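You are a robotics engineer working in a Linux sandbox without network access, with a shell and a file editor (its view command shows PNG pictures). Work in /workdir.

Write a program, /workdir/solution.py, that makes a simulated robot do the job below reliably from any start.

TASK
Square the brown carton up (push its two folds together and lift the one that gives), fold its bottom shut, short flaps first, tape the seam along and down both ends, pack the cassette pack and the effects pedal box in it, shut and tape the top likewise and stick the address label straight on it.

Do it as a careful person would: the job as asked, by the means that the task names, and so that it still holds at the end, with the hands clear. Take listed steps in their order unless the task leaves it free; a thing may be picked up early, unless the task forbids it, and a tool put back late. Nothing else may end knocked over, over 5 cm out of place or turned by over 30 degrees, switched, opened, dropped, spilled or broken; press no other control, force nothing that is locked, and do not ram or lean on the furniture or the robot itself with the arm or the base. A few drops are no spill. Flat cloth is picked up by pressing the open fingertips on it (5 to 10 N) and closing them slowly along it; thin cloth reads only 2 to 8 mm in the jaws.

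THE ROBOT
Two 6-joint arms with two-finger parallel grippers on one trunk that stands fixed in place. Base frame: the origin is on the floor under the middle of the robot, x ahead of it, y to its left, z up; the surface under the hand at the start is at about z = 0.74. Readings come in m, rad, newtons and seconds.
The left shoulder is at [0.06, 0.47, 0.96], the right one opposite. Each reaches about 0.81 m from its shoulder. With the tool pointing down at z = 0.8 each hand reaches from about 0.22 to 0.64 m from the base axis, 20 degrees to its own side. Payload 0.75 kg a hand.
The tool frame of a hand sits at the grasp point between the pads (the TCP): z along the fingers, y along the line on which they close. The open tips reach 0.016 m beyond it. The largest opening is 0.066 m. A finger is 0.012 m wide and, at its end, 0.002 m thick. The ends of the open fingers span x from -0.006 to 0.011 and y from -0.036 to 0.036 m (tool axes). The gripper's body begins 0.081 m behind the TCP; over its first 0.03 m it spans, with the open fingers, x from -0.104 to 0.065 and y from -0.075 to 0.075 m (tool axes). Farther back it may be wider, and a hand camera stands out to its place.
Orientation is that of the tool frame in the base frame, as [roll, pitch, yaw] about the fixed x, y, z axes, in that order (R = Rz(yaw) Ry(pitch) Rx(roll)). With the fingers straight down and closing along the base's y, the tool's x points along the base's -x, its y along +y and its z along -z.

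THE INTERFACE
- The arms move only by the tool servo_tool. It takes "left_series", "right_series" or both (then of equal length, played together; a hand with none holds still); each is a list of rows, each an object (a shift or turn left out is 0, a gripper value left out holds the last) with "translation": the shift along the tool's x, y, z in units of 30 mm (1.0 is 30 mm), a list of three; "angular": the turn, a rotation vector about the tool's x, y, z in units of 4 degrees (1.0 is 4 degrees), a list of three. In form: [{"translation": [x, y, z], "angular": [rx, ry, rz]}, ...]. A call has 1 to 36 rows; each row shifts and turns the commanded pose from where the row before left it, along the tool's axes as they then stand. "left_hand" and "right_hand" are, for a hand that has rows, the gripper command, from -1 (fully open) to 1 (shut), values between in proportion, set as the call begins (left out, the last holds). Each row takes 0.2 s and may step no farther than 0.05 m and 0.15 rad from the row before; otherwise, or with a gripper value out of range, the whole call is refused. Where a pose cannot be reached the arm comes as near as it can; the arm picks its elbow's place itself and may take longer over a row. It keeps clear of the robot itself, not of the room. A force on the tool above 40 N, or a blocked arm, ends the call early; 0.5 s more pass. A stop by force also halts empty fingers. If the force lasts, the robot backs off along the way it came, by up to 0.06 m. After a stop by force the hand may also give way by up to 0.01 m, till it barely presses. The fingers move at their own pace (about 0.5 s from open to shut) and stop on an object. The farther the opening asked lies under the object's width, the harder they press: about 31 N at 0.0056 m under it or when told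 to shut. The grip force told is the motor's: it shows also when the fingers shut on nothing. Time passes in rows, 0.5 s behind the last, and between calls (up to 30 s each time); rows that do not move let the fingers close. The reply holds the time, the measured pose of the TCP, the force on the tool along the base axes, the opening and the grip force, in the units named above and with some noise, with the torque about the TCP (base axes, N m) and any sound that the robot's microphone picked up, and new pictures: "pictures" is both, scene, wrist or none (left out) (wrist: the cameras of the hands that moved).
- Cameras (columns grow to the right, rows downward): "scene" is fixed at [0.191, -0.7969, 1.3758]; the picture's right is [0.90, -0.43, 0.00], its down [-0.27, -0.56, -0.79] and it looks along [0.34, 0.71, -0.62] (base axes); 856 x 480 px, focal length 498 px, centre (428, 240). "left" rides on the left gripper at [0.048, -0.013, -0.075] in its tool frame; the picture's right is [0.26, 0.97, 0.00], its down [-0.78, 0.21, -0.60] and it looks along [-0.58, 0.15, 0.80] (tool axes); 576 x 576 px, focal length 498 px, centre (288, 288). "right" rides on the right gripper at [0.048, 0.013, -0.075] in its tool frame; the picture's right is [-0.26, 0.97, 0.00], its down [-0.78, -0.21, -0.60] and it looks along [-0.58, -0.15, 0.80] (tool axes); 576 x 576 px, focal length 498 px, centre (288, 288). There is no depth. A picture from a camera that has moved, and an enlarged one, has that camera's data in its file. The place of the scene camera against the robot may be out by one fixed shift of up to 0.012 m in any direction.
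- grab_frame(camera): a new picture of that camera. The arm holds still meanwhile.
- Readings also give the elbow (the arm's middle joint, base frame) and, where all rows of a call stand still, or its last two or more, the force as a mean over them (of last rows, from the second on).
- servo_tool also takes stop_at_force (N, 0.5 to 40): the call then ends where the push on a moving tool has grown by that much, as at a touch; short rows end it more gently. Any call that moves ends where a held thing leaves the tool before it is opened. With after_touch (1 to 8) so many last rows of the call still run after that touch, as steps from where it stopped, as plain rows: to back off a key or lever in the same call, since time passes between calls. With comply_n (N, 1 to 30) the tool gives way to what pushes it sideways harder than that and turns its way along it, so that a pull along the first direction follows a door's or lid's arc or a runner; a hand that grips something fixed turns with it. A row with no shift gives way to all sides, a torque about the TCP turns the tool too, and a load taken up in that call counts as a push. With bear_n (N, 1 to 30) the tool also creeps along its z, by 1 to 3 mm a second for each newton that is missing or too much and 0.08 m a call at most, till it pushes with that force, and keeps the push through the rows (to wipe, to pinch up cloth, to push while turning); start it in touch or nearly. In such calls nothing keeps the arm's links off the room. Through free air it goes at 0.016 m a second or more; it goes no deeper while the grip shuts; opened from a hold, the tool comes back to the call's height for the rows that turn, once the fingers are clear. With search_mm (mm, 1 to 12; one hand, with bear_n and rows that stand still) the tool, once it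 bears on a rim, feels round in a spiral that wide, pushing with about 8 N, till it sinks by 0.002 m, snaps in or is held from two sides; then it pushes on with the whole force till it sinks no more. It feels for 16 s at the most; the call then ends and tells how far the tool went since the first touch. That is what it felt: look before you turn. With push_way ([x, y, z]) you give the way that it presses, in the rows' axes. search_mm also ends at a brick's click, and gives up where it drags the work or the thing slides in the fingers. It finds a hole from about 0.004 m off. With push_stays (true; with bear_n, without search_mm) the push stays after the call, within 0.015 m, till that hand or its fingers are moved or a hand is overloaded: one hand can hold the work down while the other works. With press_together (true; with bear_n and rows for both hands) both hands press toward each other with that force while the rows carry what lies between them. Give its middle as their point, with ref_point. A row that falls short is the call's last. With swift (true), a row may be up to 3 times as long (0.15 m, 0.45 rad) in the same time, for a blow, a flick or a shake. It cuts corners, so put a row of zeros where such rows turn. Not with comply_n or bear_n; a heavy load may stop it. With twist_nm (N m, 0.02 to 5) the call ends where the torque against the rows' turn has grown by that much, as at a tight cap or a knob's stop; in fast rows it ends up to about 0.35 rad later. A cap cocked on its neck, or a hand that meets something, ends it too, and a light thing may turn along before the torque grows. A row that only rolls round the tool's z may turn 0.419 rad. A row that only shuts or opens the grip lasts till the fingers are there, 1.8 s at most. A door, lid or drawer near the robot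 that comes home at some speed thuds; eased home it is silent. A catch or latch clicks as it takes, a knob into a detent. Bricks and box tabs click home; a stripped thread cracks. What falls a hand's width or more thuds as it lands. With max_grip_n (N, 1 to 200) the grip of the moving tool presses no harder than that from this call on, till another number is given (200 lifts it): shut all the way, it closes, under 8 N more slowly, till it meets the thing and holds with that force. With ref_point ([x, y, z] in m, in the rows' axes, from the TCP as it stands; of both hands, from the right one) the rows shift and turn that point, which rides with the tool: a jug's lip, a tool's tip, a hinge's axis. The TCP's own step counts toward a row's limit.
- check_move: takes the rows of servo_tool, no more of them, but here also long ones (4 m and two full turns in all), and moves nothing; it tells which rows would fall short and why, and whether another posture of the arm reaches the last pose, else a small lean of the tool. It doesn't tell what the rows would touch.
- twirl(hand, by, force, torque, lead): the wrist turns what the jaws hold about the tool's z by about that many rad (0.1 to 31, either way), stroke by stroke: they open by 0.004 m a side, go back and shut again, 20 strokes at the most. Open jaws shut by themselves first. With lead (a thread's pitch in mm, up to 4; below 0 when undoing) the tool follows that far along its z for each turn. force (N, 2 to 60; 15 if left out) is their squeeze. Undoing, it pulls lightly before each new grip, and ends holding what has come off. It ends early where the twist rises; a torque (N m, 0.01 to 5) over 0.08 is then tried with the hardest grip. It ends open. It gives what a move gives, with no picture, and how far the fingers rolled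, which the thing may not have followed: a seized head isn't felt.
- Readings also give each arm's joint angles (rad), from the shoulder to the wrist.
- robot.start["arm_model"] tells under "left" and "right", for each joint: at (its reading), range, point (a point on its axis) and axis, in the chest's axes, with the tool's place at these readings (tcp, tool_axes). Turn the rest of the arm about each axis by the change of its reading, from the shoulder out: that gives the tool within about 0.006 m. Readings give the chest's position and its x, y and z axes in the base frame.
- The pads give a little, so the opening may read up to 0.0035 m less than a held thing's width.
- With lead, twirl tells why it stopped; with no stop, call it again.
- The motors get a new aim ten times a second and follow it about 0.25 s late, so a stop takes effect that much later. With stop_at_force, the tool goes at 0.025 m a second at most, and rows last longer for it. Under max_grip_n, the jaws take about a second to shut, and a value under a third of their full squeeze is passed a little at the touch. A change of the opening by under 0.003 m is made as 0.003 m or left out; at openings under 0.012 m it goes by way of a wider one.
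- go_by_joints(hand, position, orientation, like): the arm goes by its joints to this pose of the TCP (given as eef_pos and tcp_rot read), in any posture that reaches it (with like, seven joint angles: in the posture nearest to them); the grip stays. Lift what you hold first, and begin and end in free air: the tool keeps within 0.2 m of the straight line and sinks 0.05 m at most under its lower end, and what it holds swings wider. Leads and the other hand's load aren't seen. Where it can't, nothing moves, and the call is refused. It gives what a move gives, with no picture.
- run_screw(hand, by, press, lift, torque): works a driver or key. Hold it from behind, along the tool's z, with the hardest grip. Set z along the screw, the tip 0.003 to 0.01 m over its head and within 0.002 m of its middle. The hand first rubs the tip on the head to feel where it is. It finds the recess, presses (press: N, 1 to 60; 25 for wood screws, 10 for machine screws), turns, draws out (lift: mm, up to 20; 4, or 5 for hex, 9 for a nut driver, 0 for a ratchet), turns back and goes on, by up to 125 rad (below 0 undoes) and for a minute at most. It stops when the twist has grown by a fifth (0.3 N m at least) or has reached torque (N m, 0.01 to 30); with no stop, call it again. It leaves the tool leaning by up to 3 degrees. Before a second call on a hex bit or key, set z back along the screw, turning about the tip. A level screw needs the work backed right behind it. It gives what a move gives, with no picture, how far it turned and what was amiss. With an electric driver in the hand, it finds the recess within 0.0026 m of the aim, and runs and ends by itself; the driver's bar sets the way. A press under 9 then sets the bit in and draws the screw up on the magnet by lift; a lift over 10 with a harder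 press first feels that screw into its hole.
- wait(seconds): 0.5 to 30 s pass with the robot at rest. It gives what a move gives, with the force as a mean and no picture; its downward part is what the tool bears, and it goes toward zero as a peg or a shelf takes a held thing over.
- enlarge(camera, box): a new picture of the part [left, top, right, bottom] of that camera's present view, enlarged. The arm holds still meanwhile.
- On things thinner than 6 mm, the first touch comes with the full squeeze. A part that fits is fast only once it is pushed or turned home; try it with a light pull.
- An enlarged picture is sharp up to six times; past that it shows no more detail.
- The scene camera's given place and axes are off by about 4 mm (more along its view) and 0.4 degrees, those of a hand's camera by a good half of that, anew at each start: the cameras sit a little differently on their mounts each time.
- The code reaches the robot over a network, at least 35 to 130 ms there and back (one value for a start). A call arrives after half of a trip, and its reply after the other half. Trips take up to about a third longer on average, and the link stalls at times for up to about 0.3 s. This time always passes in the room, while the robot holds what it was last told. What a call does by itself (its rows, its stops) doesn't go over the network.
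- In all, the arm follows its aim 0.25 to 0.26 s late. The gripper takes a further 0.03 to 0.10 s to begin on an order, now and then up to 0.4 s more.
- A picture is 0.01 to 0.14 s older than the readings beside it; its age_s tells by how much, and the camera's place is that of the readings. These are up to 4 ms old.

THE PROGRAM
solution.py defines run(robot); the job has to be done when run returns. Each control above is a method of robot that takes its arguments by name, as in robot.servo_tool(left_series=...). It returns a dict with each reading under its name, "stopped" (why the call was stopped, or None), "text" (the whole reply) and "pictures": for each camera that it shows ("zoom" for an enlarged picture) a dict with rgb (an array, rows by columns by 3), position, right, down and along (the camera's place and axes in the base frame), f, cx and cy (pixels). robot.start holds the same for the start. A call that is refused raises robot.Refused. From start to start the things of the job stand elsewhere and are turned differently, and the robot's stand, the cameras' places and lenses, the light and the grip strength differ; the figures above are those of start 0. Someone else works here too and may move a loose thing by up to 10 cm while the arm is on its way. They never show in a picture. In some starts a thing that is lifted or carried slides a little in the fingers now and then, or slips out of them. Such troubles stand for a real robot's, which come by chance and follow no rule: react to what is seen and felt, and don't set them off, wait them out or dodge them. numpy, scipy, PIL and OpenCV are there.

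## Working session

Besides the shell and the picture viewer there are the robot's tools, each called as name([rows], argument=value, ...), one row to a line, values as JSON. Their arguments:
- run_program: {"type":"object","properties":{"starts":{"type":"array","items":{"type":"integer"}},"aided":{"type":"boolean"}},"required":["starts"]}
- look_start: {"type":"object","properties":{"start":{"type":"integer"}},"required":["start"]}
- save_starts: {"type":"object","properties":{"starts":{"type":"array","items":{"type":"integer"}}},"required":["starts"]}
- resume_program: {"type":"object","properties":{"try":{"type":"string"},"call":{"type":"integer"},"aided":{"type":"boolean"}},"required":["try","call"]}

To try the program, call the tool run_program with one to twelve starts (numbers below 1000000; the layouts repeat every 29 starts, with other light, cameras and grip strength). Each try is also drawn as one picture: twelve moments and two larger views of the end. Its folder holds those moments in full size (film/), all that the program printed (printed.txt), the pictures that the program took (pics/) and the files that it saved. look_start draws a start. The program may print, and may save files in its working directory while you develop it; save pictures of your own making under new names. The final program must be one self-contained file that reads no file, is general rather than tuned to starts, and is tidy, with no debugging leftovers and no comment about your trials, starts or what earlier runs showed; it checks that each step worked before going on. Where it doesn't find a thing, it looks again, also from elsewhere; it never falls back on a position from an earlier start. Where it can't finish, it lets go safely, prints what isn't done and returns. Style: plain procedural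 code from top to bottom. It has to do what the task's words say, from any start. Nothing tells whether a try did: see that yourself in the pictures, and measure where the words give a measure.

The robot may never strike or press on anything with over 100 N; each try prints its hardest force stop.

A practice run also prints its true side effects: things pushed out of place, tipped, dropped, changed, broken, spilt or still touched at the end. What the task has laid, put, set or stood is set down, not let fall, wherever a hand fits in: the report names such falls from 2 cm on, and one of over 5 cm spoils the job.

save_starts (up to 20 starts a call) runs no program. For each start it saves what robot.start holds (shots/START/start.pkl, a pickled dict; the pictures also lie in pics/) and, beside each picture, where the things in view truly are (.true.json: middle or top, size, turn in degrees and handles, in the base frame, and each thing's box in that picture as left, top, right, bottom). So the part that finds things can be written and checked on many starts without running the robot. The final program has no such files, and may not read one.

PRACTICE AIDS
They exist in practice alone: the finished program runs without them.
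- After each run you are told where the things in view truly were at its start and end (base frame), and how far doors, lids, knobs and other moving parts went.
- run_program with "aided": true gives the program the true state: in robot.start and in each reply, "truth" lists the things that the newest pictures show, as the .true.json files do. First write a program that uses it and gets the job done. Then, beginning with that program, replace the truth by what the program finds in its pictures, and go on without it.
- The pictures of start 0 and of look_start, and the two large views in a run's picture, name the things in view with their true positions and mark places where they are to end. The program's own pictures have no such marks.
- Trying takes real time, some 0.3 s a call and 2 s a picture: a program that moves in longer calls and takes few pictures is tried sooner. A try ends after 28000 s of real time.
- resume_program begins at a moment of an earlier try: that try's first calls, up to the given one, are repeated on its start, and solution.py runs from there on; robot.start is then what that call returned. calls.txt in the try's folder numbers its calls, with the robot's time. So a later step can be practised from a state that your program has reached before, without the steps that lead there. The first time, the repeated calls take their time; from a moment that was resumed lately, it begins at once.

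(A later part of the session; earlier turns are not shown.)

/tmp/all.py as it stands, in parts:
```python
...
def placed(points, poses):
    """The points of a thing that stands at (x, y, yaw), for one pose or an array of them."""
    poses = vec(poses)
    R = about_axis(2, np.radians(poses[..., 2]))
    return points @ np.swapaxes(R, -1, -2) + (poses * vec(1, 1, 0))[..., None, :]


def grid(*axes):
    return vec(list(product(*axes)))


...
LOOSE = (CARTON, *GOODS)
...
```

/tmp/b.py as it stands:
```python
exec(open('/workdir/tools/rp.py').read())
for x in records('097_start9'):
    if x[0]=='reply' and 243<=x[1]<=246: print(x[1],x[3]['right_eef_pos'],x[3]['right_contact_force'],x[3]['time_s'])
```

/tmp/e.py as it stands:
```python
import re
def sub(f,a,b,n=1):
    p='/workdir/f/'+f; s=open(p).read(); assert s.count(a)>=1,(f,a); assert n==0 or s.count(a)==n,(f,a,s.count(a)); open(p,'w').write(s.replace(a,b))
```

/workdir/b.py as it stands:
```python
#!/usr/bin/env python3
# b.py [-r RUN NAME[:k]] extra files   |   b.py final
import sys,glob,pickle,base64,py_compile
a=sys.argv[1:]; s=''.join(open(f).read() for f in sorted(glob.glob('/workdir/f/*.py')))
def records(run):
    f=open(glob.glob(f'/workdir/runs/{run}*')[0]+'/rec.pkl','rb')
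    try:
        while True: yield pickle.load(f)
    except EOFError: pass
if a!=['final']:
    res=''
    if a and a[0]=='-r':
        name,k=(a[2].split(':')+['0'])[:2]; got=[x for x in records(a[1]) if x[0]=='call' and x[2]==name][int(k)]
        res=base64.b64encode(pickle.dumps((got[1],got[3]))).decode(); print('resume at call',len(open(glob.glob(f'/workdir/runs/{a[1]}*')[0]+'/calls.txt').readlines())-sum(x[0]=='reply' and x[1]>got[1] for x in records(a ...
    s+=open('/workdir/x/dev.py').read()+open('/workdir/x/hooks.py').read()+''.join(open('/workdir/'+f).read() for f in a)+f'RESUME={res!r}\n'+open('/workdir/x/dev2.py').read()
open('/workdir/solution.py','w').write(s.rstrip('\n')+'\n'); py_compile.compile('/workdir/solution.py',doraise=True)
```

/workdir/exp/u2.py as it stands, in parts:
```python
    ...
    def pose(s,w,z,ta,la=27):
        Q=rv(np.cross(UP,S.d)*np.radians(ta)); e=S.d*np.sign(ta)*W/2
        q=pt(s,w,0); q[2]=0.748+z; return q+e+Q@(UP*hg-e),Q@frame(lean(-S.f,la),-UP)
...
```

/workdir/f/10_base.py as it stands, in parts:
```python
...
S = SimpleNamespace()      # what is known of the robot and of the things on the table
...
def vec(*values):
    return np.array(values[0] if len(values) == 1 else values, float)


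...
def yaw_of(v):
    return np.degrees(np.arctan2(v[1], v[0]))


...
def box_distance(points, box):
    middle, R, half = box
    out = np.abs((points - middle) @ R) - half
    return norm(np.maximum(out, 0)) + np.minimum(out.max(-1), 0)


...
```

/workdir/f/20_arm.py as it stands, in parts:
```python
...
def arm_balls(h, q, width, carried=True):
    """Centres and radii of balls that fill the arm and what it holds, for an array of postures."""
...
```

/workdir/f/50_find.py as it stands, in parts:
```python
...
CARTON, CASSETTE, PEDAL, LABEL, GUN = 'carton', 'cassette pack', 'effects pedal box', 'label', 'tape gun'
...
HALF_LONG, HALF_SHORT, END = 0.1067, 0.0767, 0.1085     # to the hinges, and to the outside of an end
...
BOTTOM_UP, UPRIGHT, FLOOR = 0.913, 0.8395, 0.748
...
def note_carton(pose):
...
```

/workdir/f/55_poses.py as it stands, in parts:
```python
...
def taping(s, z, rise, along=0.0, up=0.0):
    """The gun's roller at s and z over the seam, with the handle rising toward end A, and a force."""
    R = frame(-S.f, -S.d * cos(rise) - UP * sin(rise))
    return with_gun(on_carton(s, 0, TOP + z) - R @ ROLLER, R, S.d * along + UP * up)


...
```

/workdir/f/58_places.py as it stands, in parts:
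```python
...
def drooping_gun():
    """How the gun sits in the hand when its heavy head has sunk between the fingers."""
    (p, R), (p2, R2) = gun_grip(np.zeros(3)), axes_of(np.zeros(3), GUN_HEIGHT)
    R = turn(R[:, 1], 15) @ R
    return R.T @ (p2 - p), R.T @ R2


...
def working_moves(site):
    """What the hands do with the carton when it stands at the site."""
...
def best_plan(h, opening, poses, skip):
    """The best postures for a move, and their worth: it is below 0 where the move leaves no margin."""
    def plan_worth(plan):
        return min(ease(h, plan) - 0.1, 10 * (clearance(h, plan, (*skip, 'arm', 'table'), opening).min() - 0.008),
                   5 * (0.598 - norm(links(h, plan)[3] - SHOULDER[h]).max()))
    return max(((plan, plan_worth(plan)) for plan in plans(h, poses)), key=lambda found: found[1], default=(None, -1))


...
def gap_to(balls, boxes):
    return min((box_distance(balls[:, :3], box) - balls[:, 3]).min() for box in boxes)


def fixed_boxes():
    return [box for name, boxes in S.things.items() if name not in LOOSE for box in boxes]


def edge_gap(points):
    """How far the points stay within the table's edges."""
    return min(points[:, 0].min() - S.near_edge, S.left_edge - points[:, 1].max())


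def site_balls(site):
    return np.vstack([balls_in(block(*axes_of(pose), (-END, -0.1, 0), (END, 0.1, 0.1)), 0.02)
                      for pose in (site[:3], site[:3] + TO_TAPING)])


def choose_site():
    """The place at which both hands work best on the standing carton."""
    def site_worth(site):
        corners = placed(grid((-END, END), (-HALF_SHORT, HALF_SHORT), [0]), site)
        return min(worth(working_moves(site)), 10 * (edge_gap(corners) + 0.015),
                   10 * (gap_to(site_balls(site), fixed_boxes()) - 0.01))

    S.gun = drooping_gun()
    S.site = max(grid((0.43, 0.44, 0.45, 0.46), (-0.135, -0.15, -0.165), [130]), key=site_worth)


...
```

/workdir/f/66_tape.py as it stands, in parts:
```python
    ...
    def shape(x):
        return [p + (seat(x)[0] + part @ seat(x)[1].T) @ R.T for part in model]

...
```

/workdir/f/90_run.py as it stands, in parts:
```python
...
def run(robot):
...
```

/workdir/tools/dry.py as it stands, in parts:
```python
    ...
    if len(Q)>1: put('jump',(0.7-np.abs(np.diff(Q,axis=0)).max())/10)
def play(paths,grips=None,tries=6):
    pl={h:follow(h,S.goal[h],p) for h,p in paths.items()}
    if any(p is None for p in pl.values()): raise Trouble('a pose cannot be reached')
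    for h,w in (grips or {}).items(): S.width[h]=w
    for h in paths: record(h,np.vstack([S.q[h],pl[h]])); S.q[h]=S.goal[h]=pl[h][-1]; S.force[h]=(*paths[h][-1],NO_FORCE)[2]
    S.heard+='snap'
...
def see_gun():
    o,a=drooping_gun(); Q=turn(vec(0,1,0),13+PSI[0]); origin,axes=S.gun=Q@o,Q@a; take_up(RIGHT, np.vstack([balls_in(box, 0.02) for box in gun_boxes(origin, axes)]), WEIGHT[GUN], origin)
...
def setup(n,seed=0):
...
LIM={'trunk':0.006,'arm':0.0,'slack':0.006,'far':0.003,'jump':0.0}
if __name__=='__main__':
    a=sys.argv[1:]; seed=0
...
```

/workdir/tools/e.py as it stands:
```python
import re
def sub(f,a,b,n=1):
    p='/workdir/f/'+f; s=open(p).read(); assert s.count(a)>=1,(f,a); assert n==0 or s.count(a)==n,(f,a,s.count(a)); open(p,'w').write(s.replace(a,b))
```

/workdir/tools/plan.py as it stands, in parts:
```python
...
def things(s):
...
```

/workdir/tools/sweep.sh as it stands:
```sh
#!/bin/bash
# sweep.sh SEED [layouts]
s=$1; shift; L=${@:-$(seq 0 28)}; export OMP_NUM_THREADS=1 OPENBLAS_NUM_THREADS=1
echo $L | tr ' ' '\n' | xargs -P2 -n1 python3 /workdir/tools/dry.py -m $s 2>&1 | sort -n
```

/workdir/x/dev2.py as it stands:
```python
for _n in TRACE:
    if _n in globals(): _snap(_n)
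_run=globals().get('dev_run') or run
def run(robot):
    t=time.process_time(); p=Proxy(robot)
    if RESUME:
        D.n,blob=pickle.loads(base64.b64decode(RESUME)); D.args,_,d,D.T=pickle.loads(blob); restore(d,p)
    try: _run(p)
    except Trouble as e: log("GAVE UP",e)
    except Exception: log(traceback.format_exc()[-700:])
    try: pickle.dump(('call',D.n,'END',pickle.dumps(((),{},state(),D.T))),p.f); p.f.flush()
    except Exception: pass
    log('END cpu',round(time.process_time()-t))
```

```bash
cd /workdir; cat tools/top.py; python3 - <<'E'
exec(open('/workdir/tools/e.py').read())
s=open('/workdir/tools/dry.py').read()
s=s.replace("def play(paths,grips=None,tries=6):","def play(paths,grips=None,tries=6,**options):")
open('/workdir/tools/dry.py','w').write(s)
E
cat > /tmp/sites.py <<'E'
src=open('/workdir/tools/dry.py').read().split("if __name__")[0]
exec(src)
for n in map(int,sys.argv[1:]):
    setup(n,0); S.gun=drooping_gun()
    out=[]
    for site in grid((0.43,0.44,0.45,0.46),(-0.135,-0.15,-0.165),[130]):
        corners = placed(grid((-END, END), (-HALF_SHORT, HALF_SHORT), [0]), site)
        ws=[best_plan(*m,LOOSE)[1] for m in working_moves(site)]
        a,b,c=min(ws),10*(edge_gap(corners)+0.015),10*(gap_to(site_balls(site), fixed_boxes()) - 0.01)
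        out.append(f'{site[0]:.2f},{site[1]:.3f}:{min(a,b,c):.2f}({"wef"[int(np.argmin([a,b,c]))]}{int(np.argmin(ws))})')
    sys.stdout.write(f'{n} '+' '.join(out)+'\n')
E
export OMP_NUM_THREADS=1 OPENBLAS_NUM_THREADS=1; seq 0 28 | xargs -P2 -n15 python3 /tmp/sites.py | sort -n | cut -c1-260
```

```text
exec(open('/workdir/tools/rp.py').read())
LAYOUTS=pickle.load(open('/workdir/view/layouts.pkl','rb'))
def lpose(n,k):
    l=LAYOUTS[n]; t=l['truth'][k]; return t if t is not None else l['found'][k]
def topview(things,edges,title='',extra=()):
    K=300; im=np.full((225,390,3),255,np.uint8); px=lambda p:(int((0.48-p[1])*K),int((0.93-p[0])*K))
    cv2.line(im,px((edges[0],-0.9)),px((edges[0],edges[1])),(0,0,0)); cv2.line(im,px((edges[0],edges[1])),px((1,edges[1])),(0,0,0))
    col={CARTON:(160,110,50),CASSETTE:(255,120,0),PEDAL:(0,150,150),LABEL:(60,60,200),GUN:(220,0,0)}
    for k,bs in things.items():
        for m,R,h in bs:
            if k in ('wall','unseen'): continue
            P=vec([m+R@(h*s) for s in product((1,-1),repeat=3)]); H=cv2.convexHull(np.array([px(p) for p in P])); cv2.polylines(im,[H],True,col.get(k,(120,120,120)),1)
    for a,b,c in extra: cv2.line(im,px(a),px(b),c,1)
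    cv2.putText(im,title,(3,14),0,0.5,(0,0,0)); cv2.rectangle(im,(0,0),(389,224),(200,200,200)); return im
0 0.43,-0.135:-0.12(w0) 0.43,-0.150:-0.12(w0) 0.43,-0.165:-0.12(w0) 0.44,-0.135:-0.04(w0) 0.44,-0.150:-0.04(w0) 0.44,-0.165:-0.04(w0) 0.45,-0.135:0.05(w0) 0.45,-0.150:0.04(w4) 0.45,-0.165:-0.02(w4) 0.46,-0.135:0.06(w3) 0.46,-0.150:0.02(w4) 0.46,-0.165:-1.00(w4
1 0.43,-0.135:-0.12(w0) 0.43,-0.150:-0.12(w0) 0.43,-0.165:-0.12(w0) 0.44,-0.135:-0.04(w0) 0.44,-0.150:-0.04(w0) 0.44,-0.165:-0.04(w0) 0.45,-0.135:0.05(w0) 0.45,-0.150:0.04(w4) 0.45,-0.165:-0.02(w4) 0.46,-0.135:0.06(w3) 0.46,-0.150:0.02(w4) 0.46,-0.165:-1.00(w4
2 0.43,-0.135:-0.12(w0) 0.43,-0.150:-0.12(w0) 0.43,-0.165:-0.12(w0) 0.44,-0.135:-0.04(w0) 0.44,-0.150:-0.04(w0) 0.44,-0.165:-0.04(w0) 0.45,-0.135:0.05(w0) 0.45,-0.150:0.04(w4) 0.45,-0.165:-0.02(w4) 0.46,-0.135:0.06(w3) 0.46,-0.150:0.02(w4) 0.46,-0.165:-1.00(w4
3 0.43,-0.135:-0.12(w0) 0.43,-0.150:-0.12(w0) 0.43,-0.165:-0.12(w0) 0.44,-0.135:-0.04(w0) 0.44,-0.150:-0.04(w0) 0.44,-0.165:-0.04(w0) 0.45,-0.135:0.05(w0) 0.45,-0.150:0.04(w4) 0.45,-0.165:-0.02(w4) 0.46,-0.135:0.06(w3) 0.46,-0.150:0.02(w4) 0.46,-0.165:-1.00(w4
4 0.43,-0.135:-0.12(w0) 0.43,-0.150:-0.12(w0) 0.43,-0.165:-0.12(w0) 0.44,-0.135:-0.04(w0) 0.44,-0.150:-0.04(w0) 0.44,-0.165:-0.04(w0) 0.45,-0.135:0.05(w0) 0.45,-0.150:0.04(w4) 0.45,-0.165:-0.02(w4) 0.46,-0.135:0.06(w3) 0.46,-0.150:0.02(w4) 0.46,-0.165:-1.00(w4
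5 0.43,-0.135:-0.12(w0) 0.43,-0.150:-0.12(w0) 0.43,-0.165:-0.13(w1) 0.44,-0.135:-0.04(w0) 0.44,-0.150:-0.07(w1) 0.44,-0.165:-0.12(w1) 0.45,-0.135:0.05(w0) 0.45,-0.150:-0.00(w1) 0.45,-0.165:-0.08(w1) 0.46,-0.135:0.06(w3) 0.46,-0.150:0.02(w4) 0.46,-0.165:-1.00(w
6 0.43,-0.135:-0.12(w0) 0.43,-0.150:-0.12(w0) 0.43,-0.165:-0.12(w0) 0.44,-0.135:-0.04(w0) 0.44,-0.150:-0.04(w0) 0.44,-0.165:-0.04(w0) 0.45,-0.135:0.05(w0) 0.45,-0.150:0.04(w4) 0.45,-0.165:-0.02(w4) 0.46,-0.135:0.06(w3) 0.46,-0.150:0.02(w4) 0.46,-0.165:-1.00(w4
7 0.43,-0.135:-0.12(w0) 0.43,-0.150:-0.12(w0) 0.43,-0.165:-0.12(w0) 0.44,-0.135:-0.04(w0) 0.44,-0.150:-0.04(w0) 0.44,-0.165:-0.04(w0) 0.45,-0.135:0.05(w0) 0.45,-0.150:0.04(w4) 0.45,-0.165:-0.02(w4) 0.46,-0.135:0.06(w3) 0.46,-0.150:0.02(w4) 0.46,-0.165:-1.00(w4
8 0.43,-0.135:-0.12(w0) 0.43,-0.150:-0.12(w0) 0.43,-0.165:-0.12(w0) 0.44,-0.135:-0.04(w0) 0.44,-0.150:-0.04(w0) 0.44,-0.165:-0.04(w0) 0.45,-0.135:0.05(w0) 0.45,-0.150:0.04(w4) 0.45,-0.165:-0.02(w4) 0.46,-0.135:0.06(w3) 0.46,-0.150:0.02(w4) 0.46,-0.165:-1.00(w4
9 0.43,-0.135:-0.12(w0) 0.43,-0.150:-0.12(w0) 0.43,-0.165:-0.12(w0) 0.44,-0.135:-0.04(w0) 0.44,-0.150:-0.04(w0) 0.44,-0.165:-0.04(w0) 0.45,-0.135:0.05(w0) 0.45,-0.150:0.04(w4) 0.45,-0.165:-0.02(w4) 0.46,-0.135:0.06(w3) 0.46,-0.150:0.02(w4) 0.46,-0.165:-1.00(w4
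10 0.43,-0.135:-0.12(w0) 0.43,-0.150:-0.12(w0) 0.43,-0.165:-0.12(w0) 0.44,-0.135:-0.04(w0) 0.44,-0.150:-0.04(w0) 0.44,-0.165:-0.04(w0) 0.45,-0.135:0.05(w0) 0.45,-0.150:0.04(w4) 0.45,-0.165:-0.02(w4) 0.46,-0.135:0.06(w3) 0.46,-0.150:0.02(w4) 0.46,-0.165:-1.00(w
11 0.43,-0.135:-0.12(w0) 0.43,-0.150:-0.12(w0) 0.43,-0.165:-0.12(w0) 0.44,-0.135:-0.04(w0) 0.44,-0.150:-0.04(w0) 0.44,-0.165:-0.04(w0) 0.45,-0.135:0.05(w0) 0.45,-0.150:0.04(w4) 0.45,-0.165:-0.02(w4) 0.46,-0.135:0.06(w3) 0.46,-0.150:0.02(w4) 0.46,-0.165:-1.00(w
12 0.43,-0.135:-0.12(w0) 0.43,-0.150:-0.12(w0) 0.43,-0.165:-0.12(w0) 0.44,-0.135:-0.04(w0) 0.44,-0.150:-0.04(w0) 0.44,-0.165:-0.04(w0) 0.45,-0.135:0.05(w0) 0.45,-0.150:0.04(w4) 0.45,-0.165:-0.02(w4) 0.46,-0.135:0.06(w3) 0.46,-0.150:0.02(w4) 0.46,-0.165:-1.00(w
13 0.43,-0.135:-0.12(w0) 0.43,-0.150:-0.12(w0) 0.43,-0.165:-0.12(w0) 0.44,-0.135:-0.04(w0) 0.44,-0.150:-0.04(w0) 0.44,-0.165:-0.04(w0) 0.45,-0.135:0.05(w0) 0.45,-0.150:0.04(w4) 0.45,-0.165:-0.02(w4) 0.46,-0.135:0.06(w3) 0.46,-0.150:0.02(w4) 0.46,-0.165:-1.00(w
14 0.43,-0.135:-0.12(w0) 0.43,-0.150:-0.12(w0) 0.43,-0.165:-0.12(w0) 0.44,-0.135:-0.04(w0) 0.44,-0.150:-0.04(w0) 0.44,-0.165:-0.04(w0) 0.45,-0.135:0.05(w0) 0.45,-0.150:0.04(w4) 0.45,-0.165:-0.02(w4) 0.46,-0.135:0.06(w3) 0.46,-0.150:0.02(w4) 0.46,-0.165:-1.00(w
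15 0.43,-0.135:-0.12(w0) 0.43,-0.150:-0.12(w0) 0.43,-0.165:-0.12(w0) 0.44,-0.135:-0.04(w0) 0.44,-0.150:-0.04(w0) 0.44,-0.165:-0.04(w0) 0.45,-0.135:0.05(w0) 0.45,-0.150:0.04(w4) 0.45,-0.165:-0.02(w4) 0.46,-0.135:0.06(w3) 0.46,-0.150:0.02(w4) 0.46,-0.165:-1.00(w
16 0.43,-0.135:-0.12(f0) 0.43,-0.150:-0.12(w0) 0.43,-0.165:-0.12(w0) 0.44,-0.135:-0.18(f0) 0.44,-0.150:-0.09(f0) 0.44,-0.165:-0.04(w0) 0.45,-0.135:-0.20(f0) 0.45,-0.150:-0.17(f4) 0.45,-0.165:-0.05(f4) 0.46,-0.135:-0.29(f3) 0.46,-0.150:-0.22(f4) 0.46,-0.165:-1.
17 0.43,-0.135:-0.12(w0) 0.43,-0.150:-0.12(w0) 0.43,-0.165:-0.12(w0) 0.44,-0.135:-0.04(w0) 0.44,-0.150:-0.04(w0) 0.44,-0.165:-0.04(w0) 0.45,-0.135:0.05(w0) 0.45,-0.150:0.04(w4) 0.45,-0.165:-0.02(w4) 0.46,-0.135:0.06(w3) 0.46,-0.150:0.02(w4) 0.46,-0.165:-1.00(w
18 0.43,-0.135:-0.12(w0) 0.43,-0.150:-0.12(w0) 0.43,-0.165:-0.12(w0) 0.44,-0.135:-0.04(w0) 0.44,-0.150:-0.04(w0) 0.44,-0.165:-0.04(w0) 0.45,-0.135:0.05(w0) 0.45,-0.150:0.04(w4) 0.45,-0.165:-0.02(w4) 0.46,-0.135:0.06(w3) 0.46,-0.150:0.02(w4) 0.46,-0.165:-1.00(w
19 0.43,-0.135:-0.12(w0) 0.43,-0.150:-0.12(w0) 0.43,-0.165:-0.12(w0) 0.44,-0.135:-0.04(w0) 0.44,-0.150:-0.04(w0) 0.44,-0.165:-0.04(w0) 0.45,-0.135:0.05(w0) 0.45,-0.150:0.04(w4) 0.45,-0.165:-0.02(w4) 0.46,-0.135:0.06(w3) 0.46,-0.150:0.02(w4) 0.46,-0.165:-1.00(w
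20 0.43,-0.135:-0.12(w0) 0.43,-0.150:-0.12(w0) 0.43,-0.165:-0.12(w0) 0.44,-0.135:-0.04(w0) 0.44,-0.150:-0.04(w0) 0.44,-0.165:-0.04(w0) 0.45,-0.135:0.05(w0) 0.45,-0.150:0.04(w4) 0.45,-0.165:-0.02(w4) 0.46,-0.135:0.06(w3) 0.46,-0.150:0.02(w4) 0.46,-0.165:-1.00(w
21 0.43,-0.135:-0.12(w0) 0.43,-0.150:-0.12(w0) 0.43,-0.165:-0.12(w0) 0.44,-0.135:-0.04(w0) 0.44,-0.150:-0.04(w0) 0.44,-0.165:-0.04(w0) 0.45,-0.135:0.05(w0) 0.45,-0.150:0.04(w4) 0.45,-0.165:-0.02(w4) 0.46,-0.135:0.06(w3) 0.46,-0.150:0.02(w4) 0.46,-0.165:-1.00(w
22 0.43,-0.135:-0.12(w0) 0.43,-0.150:-0.12(w0) 0.43,-0.165:-0.12(w0) 0.44,-0.135:-0.04(w0) 0.44,-0.150:-0.04(w0) 0.44,-0.165:-0.04(w0) 0.45,-0.135:0.05(w0) 0.45,-0.150:0.04(w4) 0.45,-0.165:-0.02(w4) 0.46,-0.135:0.03(f3) 0.46,-0.150:0.02(w4) 0.46,-0.165:-1.00(w
23 0.43,-0.135:-0.12(w0) 0.43,-0.150:-0.12(w0) 0.43,-0.165:-0.12(w0) 0.44,-0.135:-0.04(w0) 0.44,-0.150:-0.04(w0) 0.44,-0.165:-0.04(w0) 0.45,-0.135:0.05(w0) 0.45,-0.150:0.04(w4) 0.45,-0.165:-0.02(w4) 0.46,-0.135:0.06(w3) 0.46,-0.150:0.02(w4) 0.46,-0.165:-1.00(w
24 0.43,-0.135:-0.12(w0) 0.43,-0.150:-0.12(w0) 0.43,-0.165:-0.12(w0) 0.44,-0.135:-0.04(w0) 0.44,-0.150:-0.04(w0) 0.44,-0.165:-0.04(w0) 0.45,-0.135:0.05(w0) 0.45,-0.150:0.04(w4) 0.45,-0.165:-0.02(w4) 0.46,-0.135:0.06(w3) 0.46,-0.150:0.02(w4) 0.46,-0.165:-1.00(w
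25 0.43,-0.135:-0.12(w0) 0.43,-0.150:-0.12(w0) 0.43,-0.165:-0.12(w0) 0.44,-0.135:-0.04(w0) 0.44,-0.150:-0.04(w0) 0.44,-0.165:-0.04(w0) 0.45,-0.135:0.05(w0) 0.45,-0.150:0.04(w4) 0.45,-0.165:-0.02(w4) 0.46,-0.135:0.06(w3) 0.46,-0.150:0.02(w4) 0.46,-0.165:-1.00(w
26 0.43,-0.135:-0.12(w0) 0.43,-0.150:-0.12(w0) 0.43,-0.165:-0.12(w0) 0.44,-0.135:-0.04(w0) 0.44,-0.150:-0.04(w0) 0.44,-0.165:-0.04(w0) 0.45,-0.135:0.05(w0) 0.45,-0.150:0.04(w4) 0.45,-0.165:-0.02(w4) 0.46,-0.135:0.06(w3) 0.46,-0.150:0.02(w4) 0.46,-0.165:-1.00(w
27 0.43,-0.135:-0.12(w0) 0.43,-0.150:-0.12(w0) 0.43,-0.165:-0.12(w0) 0.44,-0.135:-0.04(w0) 0.44,-0.150:-0.04(w0) 0.44,-0.165:-0.04(w0) 0.45,-0.135:0.05(w0) 0.45,-0.150:0.04(w4) 0.45,-0.165:-0.02(w4) 0.46,-0.135:0.06(w3) 0.46,-0.150:0.02(w4) 0.46,-0.165:-1.00(w
28 0.43,-0.135:-0.12(w0) 0.43,-0.150:-0.12(w0) 0.43,-0.165:-0.12(w0) 0.44,-0.135:-0.04(w0) 0.44,-0.150:-0.04(w0) 0.44,-0.165:-0.04(w0) 0.45,-0.135:0.05(w0) 0.45,-0.150:0.04(w4) 0.45,-0.165:-0.02(w4) 0.46,-0.135:0.06(w3) 0.46,-0.150:0.02(w4) 0.46,-0.165:-1.00(w
```

```bash
cd /workdir; python3 - <<'E'
exec(open('/workdir/tools/e.py').read())
sub('58_places.py',"grid((0.43, 0.44, 0.45, 0.46), (-0.135, -0.15, -0.165), [130])","grid((0.44, 0.445, 0.45), (-0.15, -0.158, -0.165), [130])")
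E
./b.py; time tools/sweep.sh 1 | cut -c1-330
```

```text
0 [  0.45  -0.15 130.  ] 25s casl effl casl | arm=-6@run_tape:l | 
1 [  0.45  -0.15 130.  ] 36s casl effl effl casl | arm=-6@run_tape:l | 
2 [  0.45  -0.15 130.  ] 27s effl effl casl | trunk=5@run_tape:r arm=-6@run_tape:l | 
3 [  0.45  -0.15 130.  ] 26s effl effl casl | lea=-7@get_ready_to_tape:r arm=-6@run_tape:l | 
4 [  0.45  -0.15 130.  ] 29s casl effl casl | arm=-6@run_tape:l | 
5 [  0.45  -0.15 130.  ] 27s effl effl casl | arm=-6@run_tape:l | 
6 [  0.45  -0.15 130.  ] 37s effl effl casl | arm=-6@run_tape:l | 
7 [  0.45  -0.15 130.  ] 26s effl casl | trunk=5@run_tape:r arm=-6@run_tape:l slack=5@take_label:l | 
8 [  0.45  -0.15 130.  ] 31s effl effl casl | arm=-6@run_tape:l | 
9 [  0.45  -0.15 130.  ] 29s casl effl casl | arm=-6@run_tape:l | 
10 [  0.45  -0.15 130.  ] 34s effl casl effl casl | arm=-6@run_tape:l | 
11 [  0.45  -0.15 130.  ] 23s effl casl | trunk=5@run_tape:r arm=-6@run_tape:l | 
12 [  0.45  -0.15 130.  ] 21s effl casl | arm=-6@run_tape:l | 
13 [  0.45  -0.15 130.  ] 27s casr effl | arm=-6@run_tape:l | 
14 [  0.45  -0.15 130.  ] 22s casl effl casl | trunk=5@run_tape:r arm=-6@run_tape:l | 
15 [  0.45  -0.15 130.  ] 13s effl casl | arm=-6@run_tape:l | 
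16 [  0.445  -0.165 130.   ] 13s effl casl | arm=-6@run_tape:l | 
17 [  0.45  -0.15 130.  ] 37s effl casl effl casl | trunk=4@take_label:l arm=-6@run_tape:l | 
18 [  0.45  -0.15 130.  ] 23s casl effl casl | arm=-6@run_tape:l | 
19 [  0.45  -0.15 130.  ] 21s effr casl | arm=-6@run_tape:l | 
20 [  0.45  -0.15 130.  ] 29s casl effl casl | arm=-6@run_tape:l | 
21 [  0.45  -0.15 130.  ] 24s effl casl | arm=-6@run_tape:l | 
22 [  0.45  -0.15 130.  ] 23s effl casl | arm=-6@run_tape:l | 
23 [  0.45  -0.15 130.  ] 27s effl casl | arm=-6@run_tape:l | 
24 [  0.45  -0.15 130.  ] 31s casl effl casl | arm=-6@run_tape:l | 
25 [  0.45  -0.15 130.  ] 39s effl casr effl | arm=-6@run_tape:l | 
26 [  0.45  -0.15 130.  ] 26s casl effl casl | arm=-6@run_tape:l | 
27 [  0.45  -0.15 130.  ] 24s effl casl effl casl | arm=-6@run_tape:l | 
28 [  0.45  -0.15 130.  ] 24s casr effl | arm=-6@run_tape:l | 
real	6m41.178s
user	12m50.474s
sys	0m3.733s
```

```bash
cd /workdir; grep -n "leaflet" f/*.py | head -20; cat > /tmp/l3.py <<'E'
src=open('/workdir/tools/dry.py').read().split("if __name__")[0]
exec(src)
for n in range(29):
    setup(n,0)
    sys.stdout.write(f"{n} {[ (np.round(b[0],3),np.round(b[2],3),round(yaw_of(b[1][:,0]))) for b in S.things['leaflet']]} gun {np.round(S.pose[GUN],3)}\n")
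E
python3 /tmp/l3.py
```

```text
f/10_base.py:3:The arms and cameras are first calibrated on the leaflet. Things are then found by
f/40_cal.py:1:# ---------------------------------------------------------------- calibration on the leaflet
f/40_cal.py:6:def leaflet_axes(pose):
f/40_cal.py:7:    """The middle of the leaflet's foot and its axes: across, up the sheet and out of it."""
f/40_cal.py:13:def find_leaflet(view):
f/40_cal.py:16:    R, edge = leaflet_axes(vec(0, 0, 0))[1], LEAFLET_WIDTH / 2
f/40_cal.py:24:        raise Trouble('the leaflet was not found')
f/40_cal.py:28:def note_leaflet(pose):
f/40_cal.py:29:    foot, R = leaflet_axes(pose)
f/40_cal.py:31:    S.things['leaflet'] = [block(foot, R, (-edge, 0, -0.03), (edge, LEAFLET_HEIGHT + 0.01, 0.003)),
f/40_cal.py:35:def leaflet_views(h, pose, count):
f/40_cal.py:36:    """Pictures of the leaflet from postures that differ in every joint."""
f/40_cal.py:37:    foot, R = leaflet_axes(pose)
f/40_cal.py:61:def leaflet_features(view, pose):
f/40_cal.py:62:    """Features of the leaflet as seen square on: places on the sheet, rays and descriptors."""
f/40_cal.py:63:    foot, R = leaflet_axes(pose)
f/40_cal.py:91:    """Finds the joint offsets and camera errors with which all pictures of the leaflet agree."""
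f/40_cal.py:92:    features = [leaflet_features(view, pose) for view in views]
f/40_cal.py:97:            raise Trouble(f'the {camera} camera saw too little of the leaflet')
f/40_cal.py:100:    foot, axes = leaflet_axes(pose)
0 [(array([ 0.835, -0.221,  0.867]), array([0.21 , 0.155, 0.016]), -88), (array([ 0.91 , -0.217,  0.87 ]), array([0.035, 0.21 , 0.13 ]), 2)] gun [ 0.528 -0.58  -9.644]
1 [(array([ 0.789, -0.096,  0.867]), array([0.21 , 0.155, 0.016]), -97), (array([ 0.865, -0.105,  0.87 ]), array([0.035, 0.21 , 0.13 ]), -7)] gun [ 0.531 -0.491 15.   ]
2 [(array([ 0.877, -0.14 ,  0.867]), array([0.21 , 0.155, 0.016]), -90), (array([ 0.952, -0.14 ,  0.87 ]), array([0.035, 0.21 , 0.13 ]), 0)] gun [ 0.53  -0.497 10.552]
3 [(array([ 0.751, -0.185,  0.867]), array([0.21 , 0.155, 0.016]), -105), (array([ 0.824, -0.205,  0.87 ]), array([0.035, 0.21 , 0.13 ]), -15)] gun [ 0.527 -0.561 -1.573]
4 [(array([ 0.847, -0.256,  0.867]), array([0.21 , 0.155, 0.016]), -96), (array([ 0.922, -0.263,  0.87 ]), array([0.035, 0.21 , 0.13 ]), -6)] gun [ 0.528 -0.497 36.   ]
5 [(array([ 0.891, -0.18 ,  0.867]), array([0.21 , 0.155, 0.016]), -85), (array([ 0.967, -0.174,  0.87 ]), array([0.035, 0.21 , 0.13 ]), 5)] gun [ 0.546 -0.461 34.   ]
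6 [(array([ 0.822, -0.227,  0.867]), array([0.21 , 0.155, 0.016]), -90), (array([ 0.898, -0.226,  0.87 ]), array([0.035, 0.21 , 0.13 ]), 0)] gun [ 0.475 -0.585 10.018]
7 [(array([ 0.879, -0.13 ,  0.867]), array([0.21 , 0.155, 0.016]), -89), (array([ 0.954, -0.128,  0.87 ]), array([0.035, 0.21 , 0.13 ]), 1)] gun [  0.565  -0.563 -10.723]
8 [(array([ 0.819, -0.265,  0.867]), array([0.21 , 0.155, 0.016]), -82), (array([ 0.895, -0.255,  0.87 ]), array([0.035, 0.21 , 0.13 ]), 8)] gun [ 0.493 -0.558 -7.   ]
9 [(array([ 0.879, -0.13 ,  0.867]), array([0.21 , 0.155, 0.016]), -90), (array([ 0.955, -0.129,  0.87 ]), array([0.035, 0.21 , 0.13 ]), 0)] gun [ 0.529 -0.486 10.   ]
10 [(array([ 0.818, -0.226,  0.867]), array([0.21 , 0.155, 0.016]), -85), (array([ 0.893, -0.219,  0.87 ]), array([0.035, 0.21 , 0.13 ]), 5)] gun [ 0.489 -0.593 30.62 ]
11 [(array([ 0.879, -0.129,  0.867]), array([0.21 , 0.155, 0.016]), -90), (array([ 0.955, -0.129,  0.87 ]), array([0.035, 0.21 , 0.13 ]), 0)] gun [ 0.529 -0.486 10.352]
12 [(array([ 0.748, -0.182,  0.867]), array([0.21 , 0.155, 0.016]), -84), (array([ 0.823, -0.174,  0.87 ]), array([0.035, 0.21 , 0.13 ]), 6)] gun [ 0.571 -0.543 15.198]
13 [(array([ 0.728, -0.235,  0.867]), array([0.21 , 0.155, 0.016]), -90), (array([ 0.804, -0.235,  0.87 ]), array([0.035, 0.21 , 0.13 ]), 0)] gun [ 0.381 -0.59  10.814]
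14 [(array([ 0.774, -0.077,  0.867]), array([0.21 , 0.155, 0.016]), -75), (array([ 0.847, -0.058,  0.87 ]), array([0.035, 0.21 , 0.13 ]), 15)] gun [  0.653  -0.467 -12.256]
15 [(array([ 0.901, -0.169,  0.867]), array([0.21 , 0.155, 0.016]), -97), (array([ 0.977, -0.178,  0.87 ]), array([0.035, 0.21 , 0.13 ]), -7)] gun [ 0.558 -0.536 32.247]
16 [(array([ 0.814, -0.146,  0.867]), array([0.21 , 0.155, 0.016]), -97), (array([ 0.89 , -0.155,  0.87 ]), array([0.035, 0.21 , 0.13 ]), -7)] gun [ 0.55  -0.633  6.316]
17 [(array([ 0.789, -0.085,  0.867]), array([0.21 , 0.155, 0.016]), -79), (array([ 0.863, -0.071,  0.87 ]), array([0.035, 0.21 , 0.13 ]), 11)] gun [ 0.544 -0.506 26.558]
18 [(array([ 0.868, -0.229,  0.867]), array([0.21 , 0.155, 0.016]), -89), (array([ 0.944, -0.228,  0.87 ]), array([0.035, 0.21 , 0.13 ]), 1)] gun [ 0.559 -0.506  1.   ]
19 [(array([ 0.869, -0.204,  0.867]), array([0.21 , 0.155, 0.016]), -92), (array([ 0.945, -0.207,  0.87 ]), array([0.035, 0.21 , 0.13 ]), -2)] gun [  0.584  -0.532 -11.667]
20 [(array([ 0.753, -0.326,  0.867]), array([0.21 , 0.155, 0.016]), -82), (array([ 0.828, -0.315,  0.87 ]), array([0.035, 0.21 , 0.13 ]), 8)] gun [ 0.43  -0.551  8.   ]
21 [(array([ 0.8  , -0.147,  0.867]), array([0.21 , 0.155, 0.016]), -90), (array([ 0.875, -0.147,  0.87 ]), array([0.035, 0.21 , 0.13 ]), 0)] gun [ 0.55  -0.574 -2.58 ]
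22 [(array([ 0.824, -0.207,  0.867]), array([0.21 , 0.155, 0.016]), -92), (array([ 0.9 , -0.21,  0.87]), array([0.035, 0.21 , 0.13 ]), -2)] gun [ 0.514 -0.532 -6.374]
23 [(array([ 0.777, -0.152,  0.867]), array([0.21 , 0.155, 0.016]), -86), (array([ 0.852, -0.146,  0.87 ]), array([0.035, 0.21 , 0.13 ]), 4)] gun [ 0.493 -0.503 32.908]
24 [(array([ 0.773, -0.226,  0.867]), array([0.21 , 0.155, 0.016]), -90), (array([ 0.849, -0.227,  0.87 ]), array([0.035, 0.21 , 0.13 ]), 0)] gun [ 0.424 -0.581 10.241]
25 [(array([ 0.868, -0.187,  0.867]), array([0.21 , 0.155, 0.016]), -104), (array([ 0.941, -0.205,  0.87 ]), array([0.035, 0.21 , 0.13 ]), -14)] gun [ 0.594 -0.656 25.635]
26 [(array([ 0.789, -0.161,  0.867]), array([0.21 , 0.155, 0.016]), -87), (array([ 0.864, -0.158,  0.87 ]), array([0.035, 0.21 , 0.13 ]), 3)] gun [ 0.613 -0.56  37.066]
27 [(array([ 0.752, -0.108,  0.867]), array([0.21 , 0.155, 0.016]), -106), (array([ 0.825, -0.129,  0.87 ]), array([0.035, 0.21 , 0.13 ]), -16)] gun [ 0.475 -0.539  9.   ]
28 [(array([ 0.781, -0.194,  0.867]), array([0.21 , 0.155, 0.016]), -79), (array([ 0.855, -0.18 ,  0.87 ]), array([0.035, 0.21 , 0.13 ]), 11)] gun [  0.501  -0.577 -11.54 ]
```

```bash
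cd /workdir; cat f/40_cal.py
```

```text
# ---------------------------------------------------------------- calibration on the leaflet

LEAFLET_WIDTH, LEAFLET_HEIGHT, LEAFLET_SLOPE = 0.42, 0.3, 60


def leaflet_axes(pose):
    """The middle of the leaflet's foot and its axes: across, up the sheet and out of it."""
    back = heading(pose[2])
    across, up = np.cross(back, UP), back * cos(LEAFLET_SLOPE) + UP * sin(LEAFLET_SLOPE)
    return at_height(pose, TABLE), np.column_stack([across, up, np.cross(across, up)])


def find_leaflet(view):
    t = tints(view.rgb) - table_tint([view])
    white = (ramp(t[..., 1], -0.12, -0.22) * ramp(t[..., 2], -0.3, 0.1) - ramp(t[..., 1], -0.15, -0.05)).astype('f4')
    R, edge = leaflet_axes(vec(0, 0, 0))[1], LEAFLET_WIDTH / 2
    across, up = np.linspace(-edge + 0.02, edge - 0.02, 12), [0.02, 0.05, 0.08]
    marks = []
    for gap, sign in product((0.005, 0.02), (1, -1)):
        part = np.vstack([grid(across, [sign * gap], [0]), grid([sign * gap - edge, edge - sign * gap], up, [0])])
        marks.append((white, part @ R.T + UP * TABLE, sign / 4))
    pose, score = scan(view, marks, (0.5, -0.5, -35), (1.0, 0.2, 35))
    if score < 0.35:
        raise Trouble('the leaflet was not found')
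    return pose


def note_leaflet(pose):
    foot, R = leaflet_axes(pose)
    edge, level = LEAFLET_WIDTH / 2, turn(UP, pose[2])
    S.things['leaflet'] = [block(foot, R, (-edge, 0, -0.03), (edge, LEAFLET_HEIGHT + 0.01, 0.003)),
                           block(foot, level, (0.13, -edge, 0), (0.2, edge, 0.26))]


def leaflet_views(h, pose, count):
    """Pictures of the leaflet from postures that differ in every joint."""
    foot, R = leaflet_axes(pose)
    options = []
    for _ in range(1500):
        eye = S.rng.uniform((0.25, -0.45, 0.9), (0.58, 0.35, 1.2))
        target = foot + R @ S.rng.uniform((-0.08, 0.07, 0), (0.08, 0.18, 0))
        if 0.2 < norm(target - eye) < 0.55 and unit(eye - target) @ R[:, 2] > 0.55:
            options += [q for q in postures(h, *looking(h, eye, target, S.rng.uniform(0, 360)))
                        if slack(h, q) > 0.15 and abs(q[4]) > 0.15]
    options = vec(options)
    options = options[clearance(h, options) > S.gap]
    scaled = options / options.std(0) * vec(1.5, 1.5, 1.5, 1, 1, 0.7)
    chosen = [0]
    while len(chosen) < count:
        chosen.append(norm(scaled[:, None] - scaled[chosen]).min(1).argmax())
    views, left = [], list(options[chosen])
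    while left:
        q = left.pop(np.argmin([norm(q - S.q[h]) for q in left]))
        if route(h, q) is not None:
            travel(h, q)
            pause(0.6)
            views.append(raw_view(h))
    return views


def leaflet_features(view, pose):
    """Features of the leaflet as seen square on: places on the sheet, rays and descriptors."""
    foot, R = leaflet_axes(pose)
    across, up = np.meshgrid(np.arange(-0.25, 0.25, 0.0007), np.arange(-0.04, 0.34, 0.0007))
    sheet = foot + across[..., None] * R[:, 0] + up[..., None] * R[:, 1]
    pixels = project(view, sheet)
    grey = sample(cv2.cvtColor(view.rgb, cv2.COLOR_RGB2GRAY), pixels)
    grey = cv2.createCLAHE(2.0, (4, 4)).apply(grey)
    keys, descriptors = cv2.SIFT_create(1200).detectAndCompute(grey, inside(view, pixels, 8).astype(np.uint8))
    spots = vec([key.pt for key in keys]).reshape(-1, 2)
    rays = (sample(pixels.astype('f4'), spots) - view.middle) / view.f if keys else spots
    return spots * 0.0007, np.column_stack([rays, np.ones(len(rays))]), descriptors


def matching_rays(a, b):
    if min(len(a[0]), len(b[0])) < 20:
        return None
    pairs = [(m.queryIdx, m.trainIdx) for m, n in cv2.BFMatcher().knnMatch(a[2], b[2], 2)
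             if m.distance < 0.75 * n.distance and norm(a[0][m.queryIdx] - b[0][m.trainIdx]) < 0.15]
    if len(pairs) < 15:
        return None
    i, j = np.transpose(pairs)
    good = cv2.findHomography(a[0][i], b[0][j], cv2.RANSAC, 0.0012)[1][:, 0] > 0
    if good.sum() < max(14, 0.35 * len(pairs)):
        return None
    keep = S.rng.permutation(np.flatnonzero(good))[:40]
    return a[1][i[keep]], b[1][j[keep]]


def solve_calibration(views, pose):
    """Finds the joint offsets and camera errors with which all pictures of the leaflet agree."""
    features = [leaflet_features(view, pose) for view in views]
    links_found = [(i, j, matching_rays(features[i], features[j])) for i, j in combinations(range(len(views)), 2)]
    links_found = [link for link in links_found if link[2] is not None]
    for camera, need in ((LEFT, 8), (RIGHT, 8), (SCENE, 1)):
        if len({k for link in links_found for k in link[:2] if views[k].camera == camera}) < need:
            raise Trouble(f'the {camera} camera saw too little of the leaflet')
    first, second = (np.concatenate([[link[k]] * len(link[2][0]) for link in links_found]) for k in (0, 1))
    rays_first, rays_second = (np.vstack([link[2][k] for link in links_found]) for k in (0, 1))
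    foot, axes = leaflet_axes(pose)
    usual = np.r_[[0.04] * 12, ([0.003] * 3 + [0.004] * 3) * 2, [0.01] * 3, [0.007] * 3, 0.1, 0.1, 0.03]

    def unpack(x):
        x = x * usual
        return {LEFT: x[:6], RIGHT: x[6:12]}, {LEFT: x[12:18], RIGHT: x[18:24], SCENE: x[24:30]}, x[30:]

    def misses(x):
        offset, errors, (a, b, out) = unpack(x)
        p, R = (vec(part) for part in zip(*(true_pose(view, offset, errors) for view in views)))
        normal = axes @ vec(a, b, 1)
        rays = np.einsum('nij,nj->ni', R[first], rays_first)
        points = p[first] + rays * (((foot - p[first]) @ normal + out) / (rays @ normal))[:, None]
        d = np.einsum('nij,ni->nj', R[second], points - p[second])
        return (d[:, :2] / d[:, 2:] - rays_second[:, :2]).ravel() * 500

    x = np.zeros(len(usual))
    for scale in (30, 5, 1.5):
        weights = 0.15 / np.sqrt(1 + (misses(x) / scale) ** 2)
        x = least_squares(lambda y: np.r_[misses(y) * weights, y], x, max_nfev=8).x
    if np.median(np.abs(misses(x))) > 1.5:
        raise Trouble('the pictures of the leaflet do not agree')
    return unpack(x)[:2]


def calibrate():
    for h in HANDS:
        park(h)
    S.scene = raw_view(SCENE)
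    pose = find_leaflet(S.scene)
    note_leaflet(pose)
    foot, R = leaflet_axes(pose)
    views = [S.scene, raw_close_up(foot + R[:, 1] * 0.1, 0.17)]
    for attempt in range(2):
        for h in HANDS:
            views += leaflet_views(h, pose, 12)
            park(h)
        try:
            S.offset, S.camera_error = solve_calibration(views, pose)
            break
        except Trouble:
            if attempt:
                raise
    S.table_tint = {camera: table_tint([view for view in views if view.camera == camera]) for camera in S.camera_error}
    take_readings(S.reply)
    for h in HANDS:
        travel(h, S.rest[h])
    note_leaflet(find_leaflet(corrected(S.scene)))


def park(h):
    """Takes the arm aside, where it hides the least of the table from the scene camera."""
    if h not in S.rest:
        table = grid(np.arange(0.28, 0.8, 0.04), np.arange(-0.64, 0.34, 0.04), [TABLE + 0.04])
        options = [vec(-SIDE[h] * out, back, 1.75, 0, 1.35 - back, 0) for out in (-0.2, 0, 0.3, 0.6, 0.9)
                   for back in (-0.3, -0.1, 0.1)]

        def hides(q):
            centres, radii = arm_balls(h, q[None], WIDE)
            return behind_balls(S.scene.p, table, centres[0], radii + 0.015).sum() + 4 * abs(q[0]) + abs(q[1] + 0.1)
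        S.rest[h] = min(options, key=hides)
    if norm(S.q[h] - S.rest[h]) > 0.05:
        travel(h, S.rest[h])


def wake(robot):
    vars(S).clear()
    S.robot, S.rng = robot, np.random.default_rng(0)
    for name in 'q width goal sent force way trim bend carried load contact rest pose held gripped way_out'.split():
        setattr(S, name, {})
    S.offset = {h: np.zeros(6) for h in HANDS}
    S.camera_error = {camera: np.zeros(6) for camera in (SCENE, LEFT, RIGHT)}
    S.things = {'unseen': [block(np.zeros(3), np.eye(3), (0.2, -0.9, 0), (1.1, 0.45, 0.82))],
                'wall': [block(np.zeros(3), np.eye(3), (0.95, -2, 0), (2, 2, 2))]}
    S.gap, S.over_fold, S.taped, S.heard = 0.04, 120, set(), ''
    take_readings(robot.start)
    S.scene = view_of(robot.start['pictures'][SCENE], SCENE)
    for h in HANDS:
        take_up(h)
        aim_here(h)
```

```bash
cd /workdir; cat > /tmp/l3.py <<'E'
src=open('/workdir/tools/dry.py').read().split("if __name__")[0]
exec(src)
for n in (3,13,12,20,27):
  for psi in (-15,-5,4):
    setup(n,0); PSI[0]=psi
    for T in ((0,0,0),(0,-0.022,1)):
        S.rim=BOTTOM_UP; note_carton(vec(*(vec(0.45,-0.15,130)+T),0,90,90,90,90)); see_gun(); S.width[RIGHT]=0.024
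        keys=[(-0.17, 0.09, 80),(-0.17, 0.025, 80), (-0.15, -0.02, 110), (-0.135, -0.05, 125),(-0.128,-0.055,125),(-0.12,-0.01,125),(-0.098,0.02,80)]
        out=[]
        plan=best_plan(RIGHT,0.024,[taping(*k) for k in keys],LOOSE)[0]
        c,r=arm_balls(RIGHT,plan,0.024)
        d=np.min([box_distance(c,b)-r for b in S.things['leaflet']],0)
        i,j=np.unravel_index(d.argmin(),d.shape)
        print_=sys.stdout.write
        print_(f'{n} psi {psi} {T} min {d.min()*1000:.0f} row {i}/{len(plan)} ball {j}/{d.shape[1]} r={r[j]} at {np.round(c[i,j],3)}\n')
E
python3 /tmp/l3.py
```

```text
3 psi -15 (0, 0, 0) min 37 row 10/20 ball 112/153 r=0.02 at [ 0.624 -0.337  0.872]
3 psi -15 (0, -0.022, 1) min 30 row 10/20 ball 82/153 r=0.02 at [ 0.641 -0.372  0.902]
3 psi -5 (0, 0, 0) min 37 row 10/20 ball 112/153 r=0.02 at [ 0.624 -0.337  0.872]
3 psi -5 (0, -0.022, 1) min 30 row 10/20 ball 82/153 r=0.02 at [ 0.641 -0.372  0.902]
3 psi 4 (0, 0, 0) min 37 row 10/20 ball 112/153 r=0.02 at [ 0.624 -0.337  0.872]
3 psi 4 (0, -0.022, 1) min 30 row 10/20 ball 82/153 r=0.02 at [ 0.641 -0.372  0.902]
13 psi -15 (0, 0, 0) min 56 row 10/20 ball 112/153 r=0.02 at [ 0.624 -0.337  0.872]
13 psi -15 (0, -0.022, 1) min 54 row 10/20 ball 112/153 r=0.02 at [ 0.627 -0.356  0.872]
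13 psi -5 (0, 0, 0) min 56 row 10/20 ball 112/153 r=0.02 at [ 0.624 -0.337  0.872]
13 psi -5 (0, -0.022, 1) min 54 row 10/20 ball 112/153 r=0.02 at [ 0.627 -0.356  0.872]
13 psi 4 (0, 0, 0) min 56 row 10/20 ball 112/153 r=0.02 at [ 0.624 -0.337  0.872]
13 psi 4 (0, -0.022, 1) min 54 row 10/20 ball 112/153 r=0.02 at [ 0.627 -0.356  0.872]
12 psi -15 (0, 0, 0) min 86 row 10/20 ball 112/153 r=0.02 at [ 0.624 -0.337  0.872]
12 psi -15 (0, -0.022, 1) min 85 row 10/20 ball 112/153 r=0.02 at [ 0.627 -0.356  0.872]
12 psi -5 (0, 0, 0) min 86 row 10/20 ball 112/153 r=0.02 at [ 0.624 -0.337  0.872]
12 psi -5 (0, -0.022, 1) min 85 row 10/20 ball 112/153 r=0.02 at [ 0.627 -0.356  0.872]
12 psi 4 (0, 0, 0) min 86 row 10/20 ball 112/153 r=0.02 at [ 0.624 -0.337  0.872]
12 psi 4 (0, -0.022, 1) min 85 row 10/20 ball 112/153 r=0.02 at [ 0.627 -0.356  0.872]
20 psi -15 (0, 0, 0) min 78 row 10/20 ball 112/153 r=0.02 at [ 0.624 -0.337  0.872]
20 psi -15 (0, -0.022, 1) min 77 row 10/20 ball 112/153 r=0.02 at [ 0.627 -0.356  0.872]
20 psi -5 (0, 0, 0) min 78 row 10/20 ball 112/153 r=0.02 at [ 0.624 -0.337  0.872]
20 psi -5 (0, -0.022, 1) min 77 row 10/20 ball 112/153 r=0.02 at [ 0.627 -0.356  0.872]
20 psi 4 (0, 0, 0) min 78 row 10/20 ball 112/153 r=0.02 at [ 0.624 -0.337  0.872]
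20 psi 4 (0, -0.022, 1) min 77 row 10/20 ball 112/153 r=0.02 at [ 0.627 -0.356  0.872]
27 psi -15 (0, 0, 0) min 37 row 11/20 ball 112/153 r=0.02 at [ 0.619 -0.331  0.867]
27 psi -15 (0, -0.022, 1) min 47 row 11/20 ball 112/153 r=0.02 at [ 0.622 -0.35   0.867]
27 psi -5 (0, 0, 0) min 37 row 11/20 ball 112/153 r=0.02 at [ 0.619 -0.331  0.867]
27 psi -5 (0, -0.022, 1) min 47 row 11/20 ball 112/153 r=0.02 at [ 0.622 -0.35   0.867]
27 psi 4 (0, 0, 0) min 37 row 11/20 ball 112/153 r=0.02 at [ 0.619 -0.331  0.867]
27 psi 4 (0, -0.022, 1) min 47 row 11/20 ball 112/153 r=0.02 at [ 0.622 -0.35   0.867]
```

```bash
cd /workdir; cat > /tmp/l3.py <<'E'
src=open('/workdir/tools/dry.py').read().split("if __name__")[0]
exec(src)
_rec=record
def record(h,Q):
    _rec(h,Q)
    c,r=arm_balls(h,Q,S.width[h])
    d=np.min([box_distance(c,b)-r for b in S.things['leaflet']],0)
    if d.min()<0.012:
        i,j=np.unravel_index(d.argmin(),d.shape)
        sys.stdout.write(f"{[x.name+':'+str(x.lineno) for x in traceback.extract_stack()][-5:-1]} min {d.min()*1000:.0f} row {i}/{len(Q)} ball {j}/{d.shape[1]} r={r[j]} at {np.round(c[i,j],3)} q={np.round(Q[i],2)} psi={PSI}\n")
setup(3,1); run(S.robot)
E
python3 /tmp/l3.py
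```

```text
['get_ready_to_tape:2341', 'roll:2321', 'move:413', 'play:25'] min -7 row 25/26 ball 82/153 r=0.02 at [ 0.641 -0.372  0.829] q=[-0.09  0.79  1.02  0.86  1.35 -0.81] psi=[-12.875655229022799]
['attempt:2041', 'get_ready_to_tape:2342', 'settle:466', 'play:25'] min -7 row 0/3 ball 82/153 r=0.02 at [ 0.641 -0.372  0.829] q=[-0.09  0.79  1.02  0.86  1.35 -0.81] psi=[-12.875655229022799]
['run_tape:2350', 'roll:2321', 'move:413', 'play:25'] min -7 row 0/3 ball 82/153 r=0.02 at [ 0.641 -0.372  0.829] q=[-0.09  0.79  1.02  0.86  1.35 -0.81] psi=[-12.875655229022799]
['run_tape:2351', 'feel:439', 'move:413', 'play:25'] min -4 row 0/4 ball 82/153 r=0.02 at [ 0.636 -0.367  0.824] q=[-0.08  0.77  1.07  0.87  1.33 -0.83] psi=[-12.875655229022799]
['run_tape:2351', 'feel:446', 'move:413', 'play:25'] min 1 row 0/2 ball 67/153 r=0.02 at [ 0.638 -0.369  0.839] q=[-0.07  0.75  1.11  0.87  1.31 -0.84] psi=[-12.875655229022799]
['run_tape:2352', 'roll:2321', 'move:413', 'play:25'] min 1 row 0/53 ball 67/153 r=0.02 at [ 0.638 -0.369  0.839] q=[-0.07  0.75  1.11  0.87  1.31 -0.84] psi=[-12.875655229022799]
```

```bash
cd /workdir; ./b.py; cp -r f bak/07
```

```text
(no output)
```

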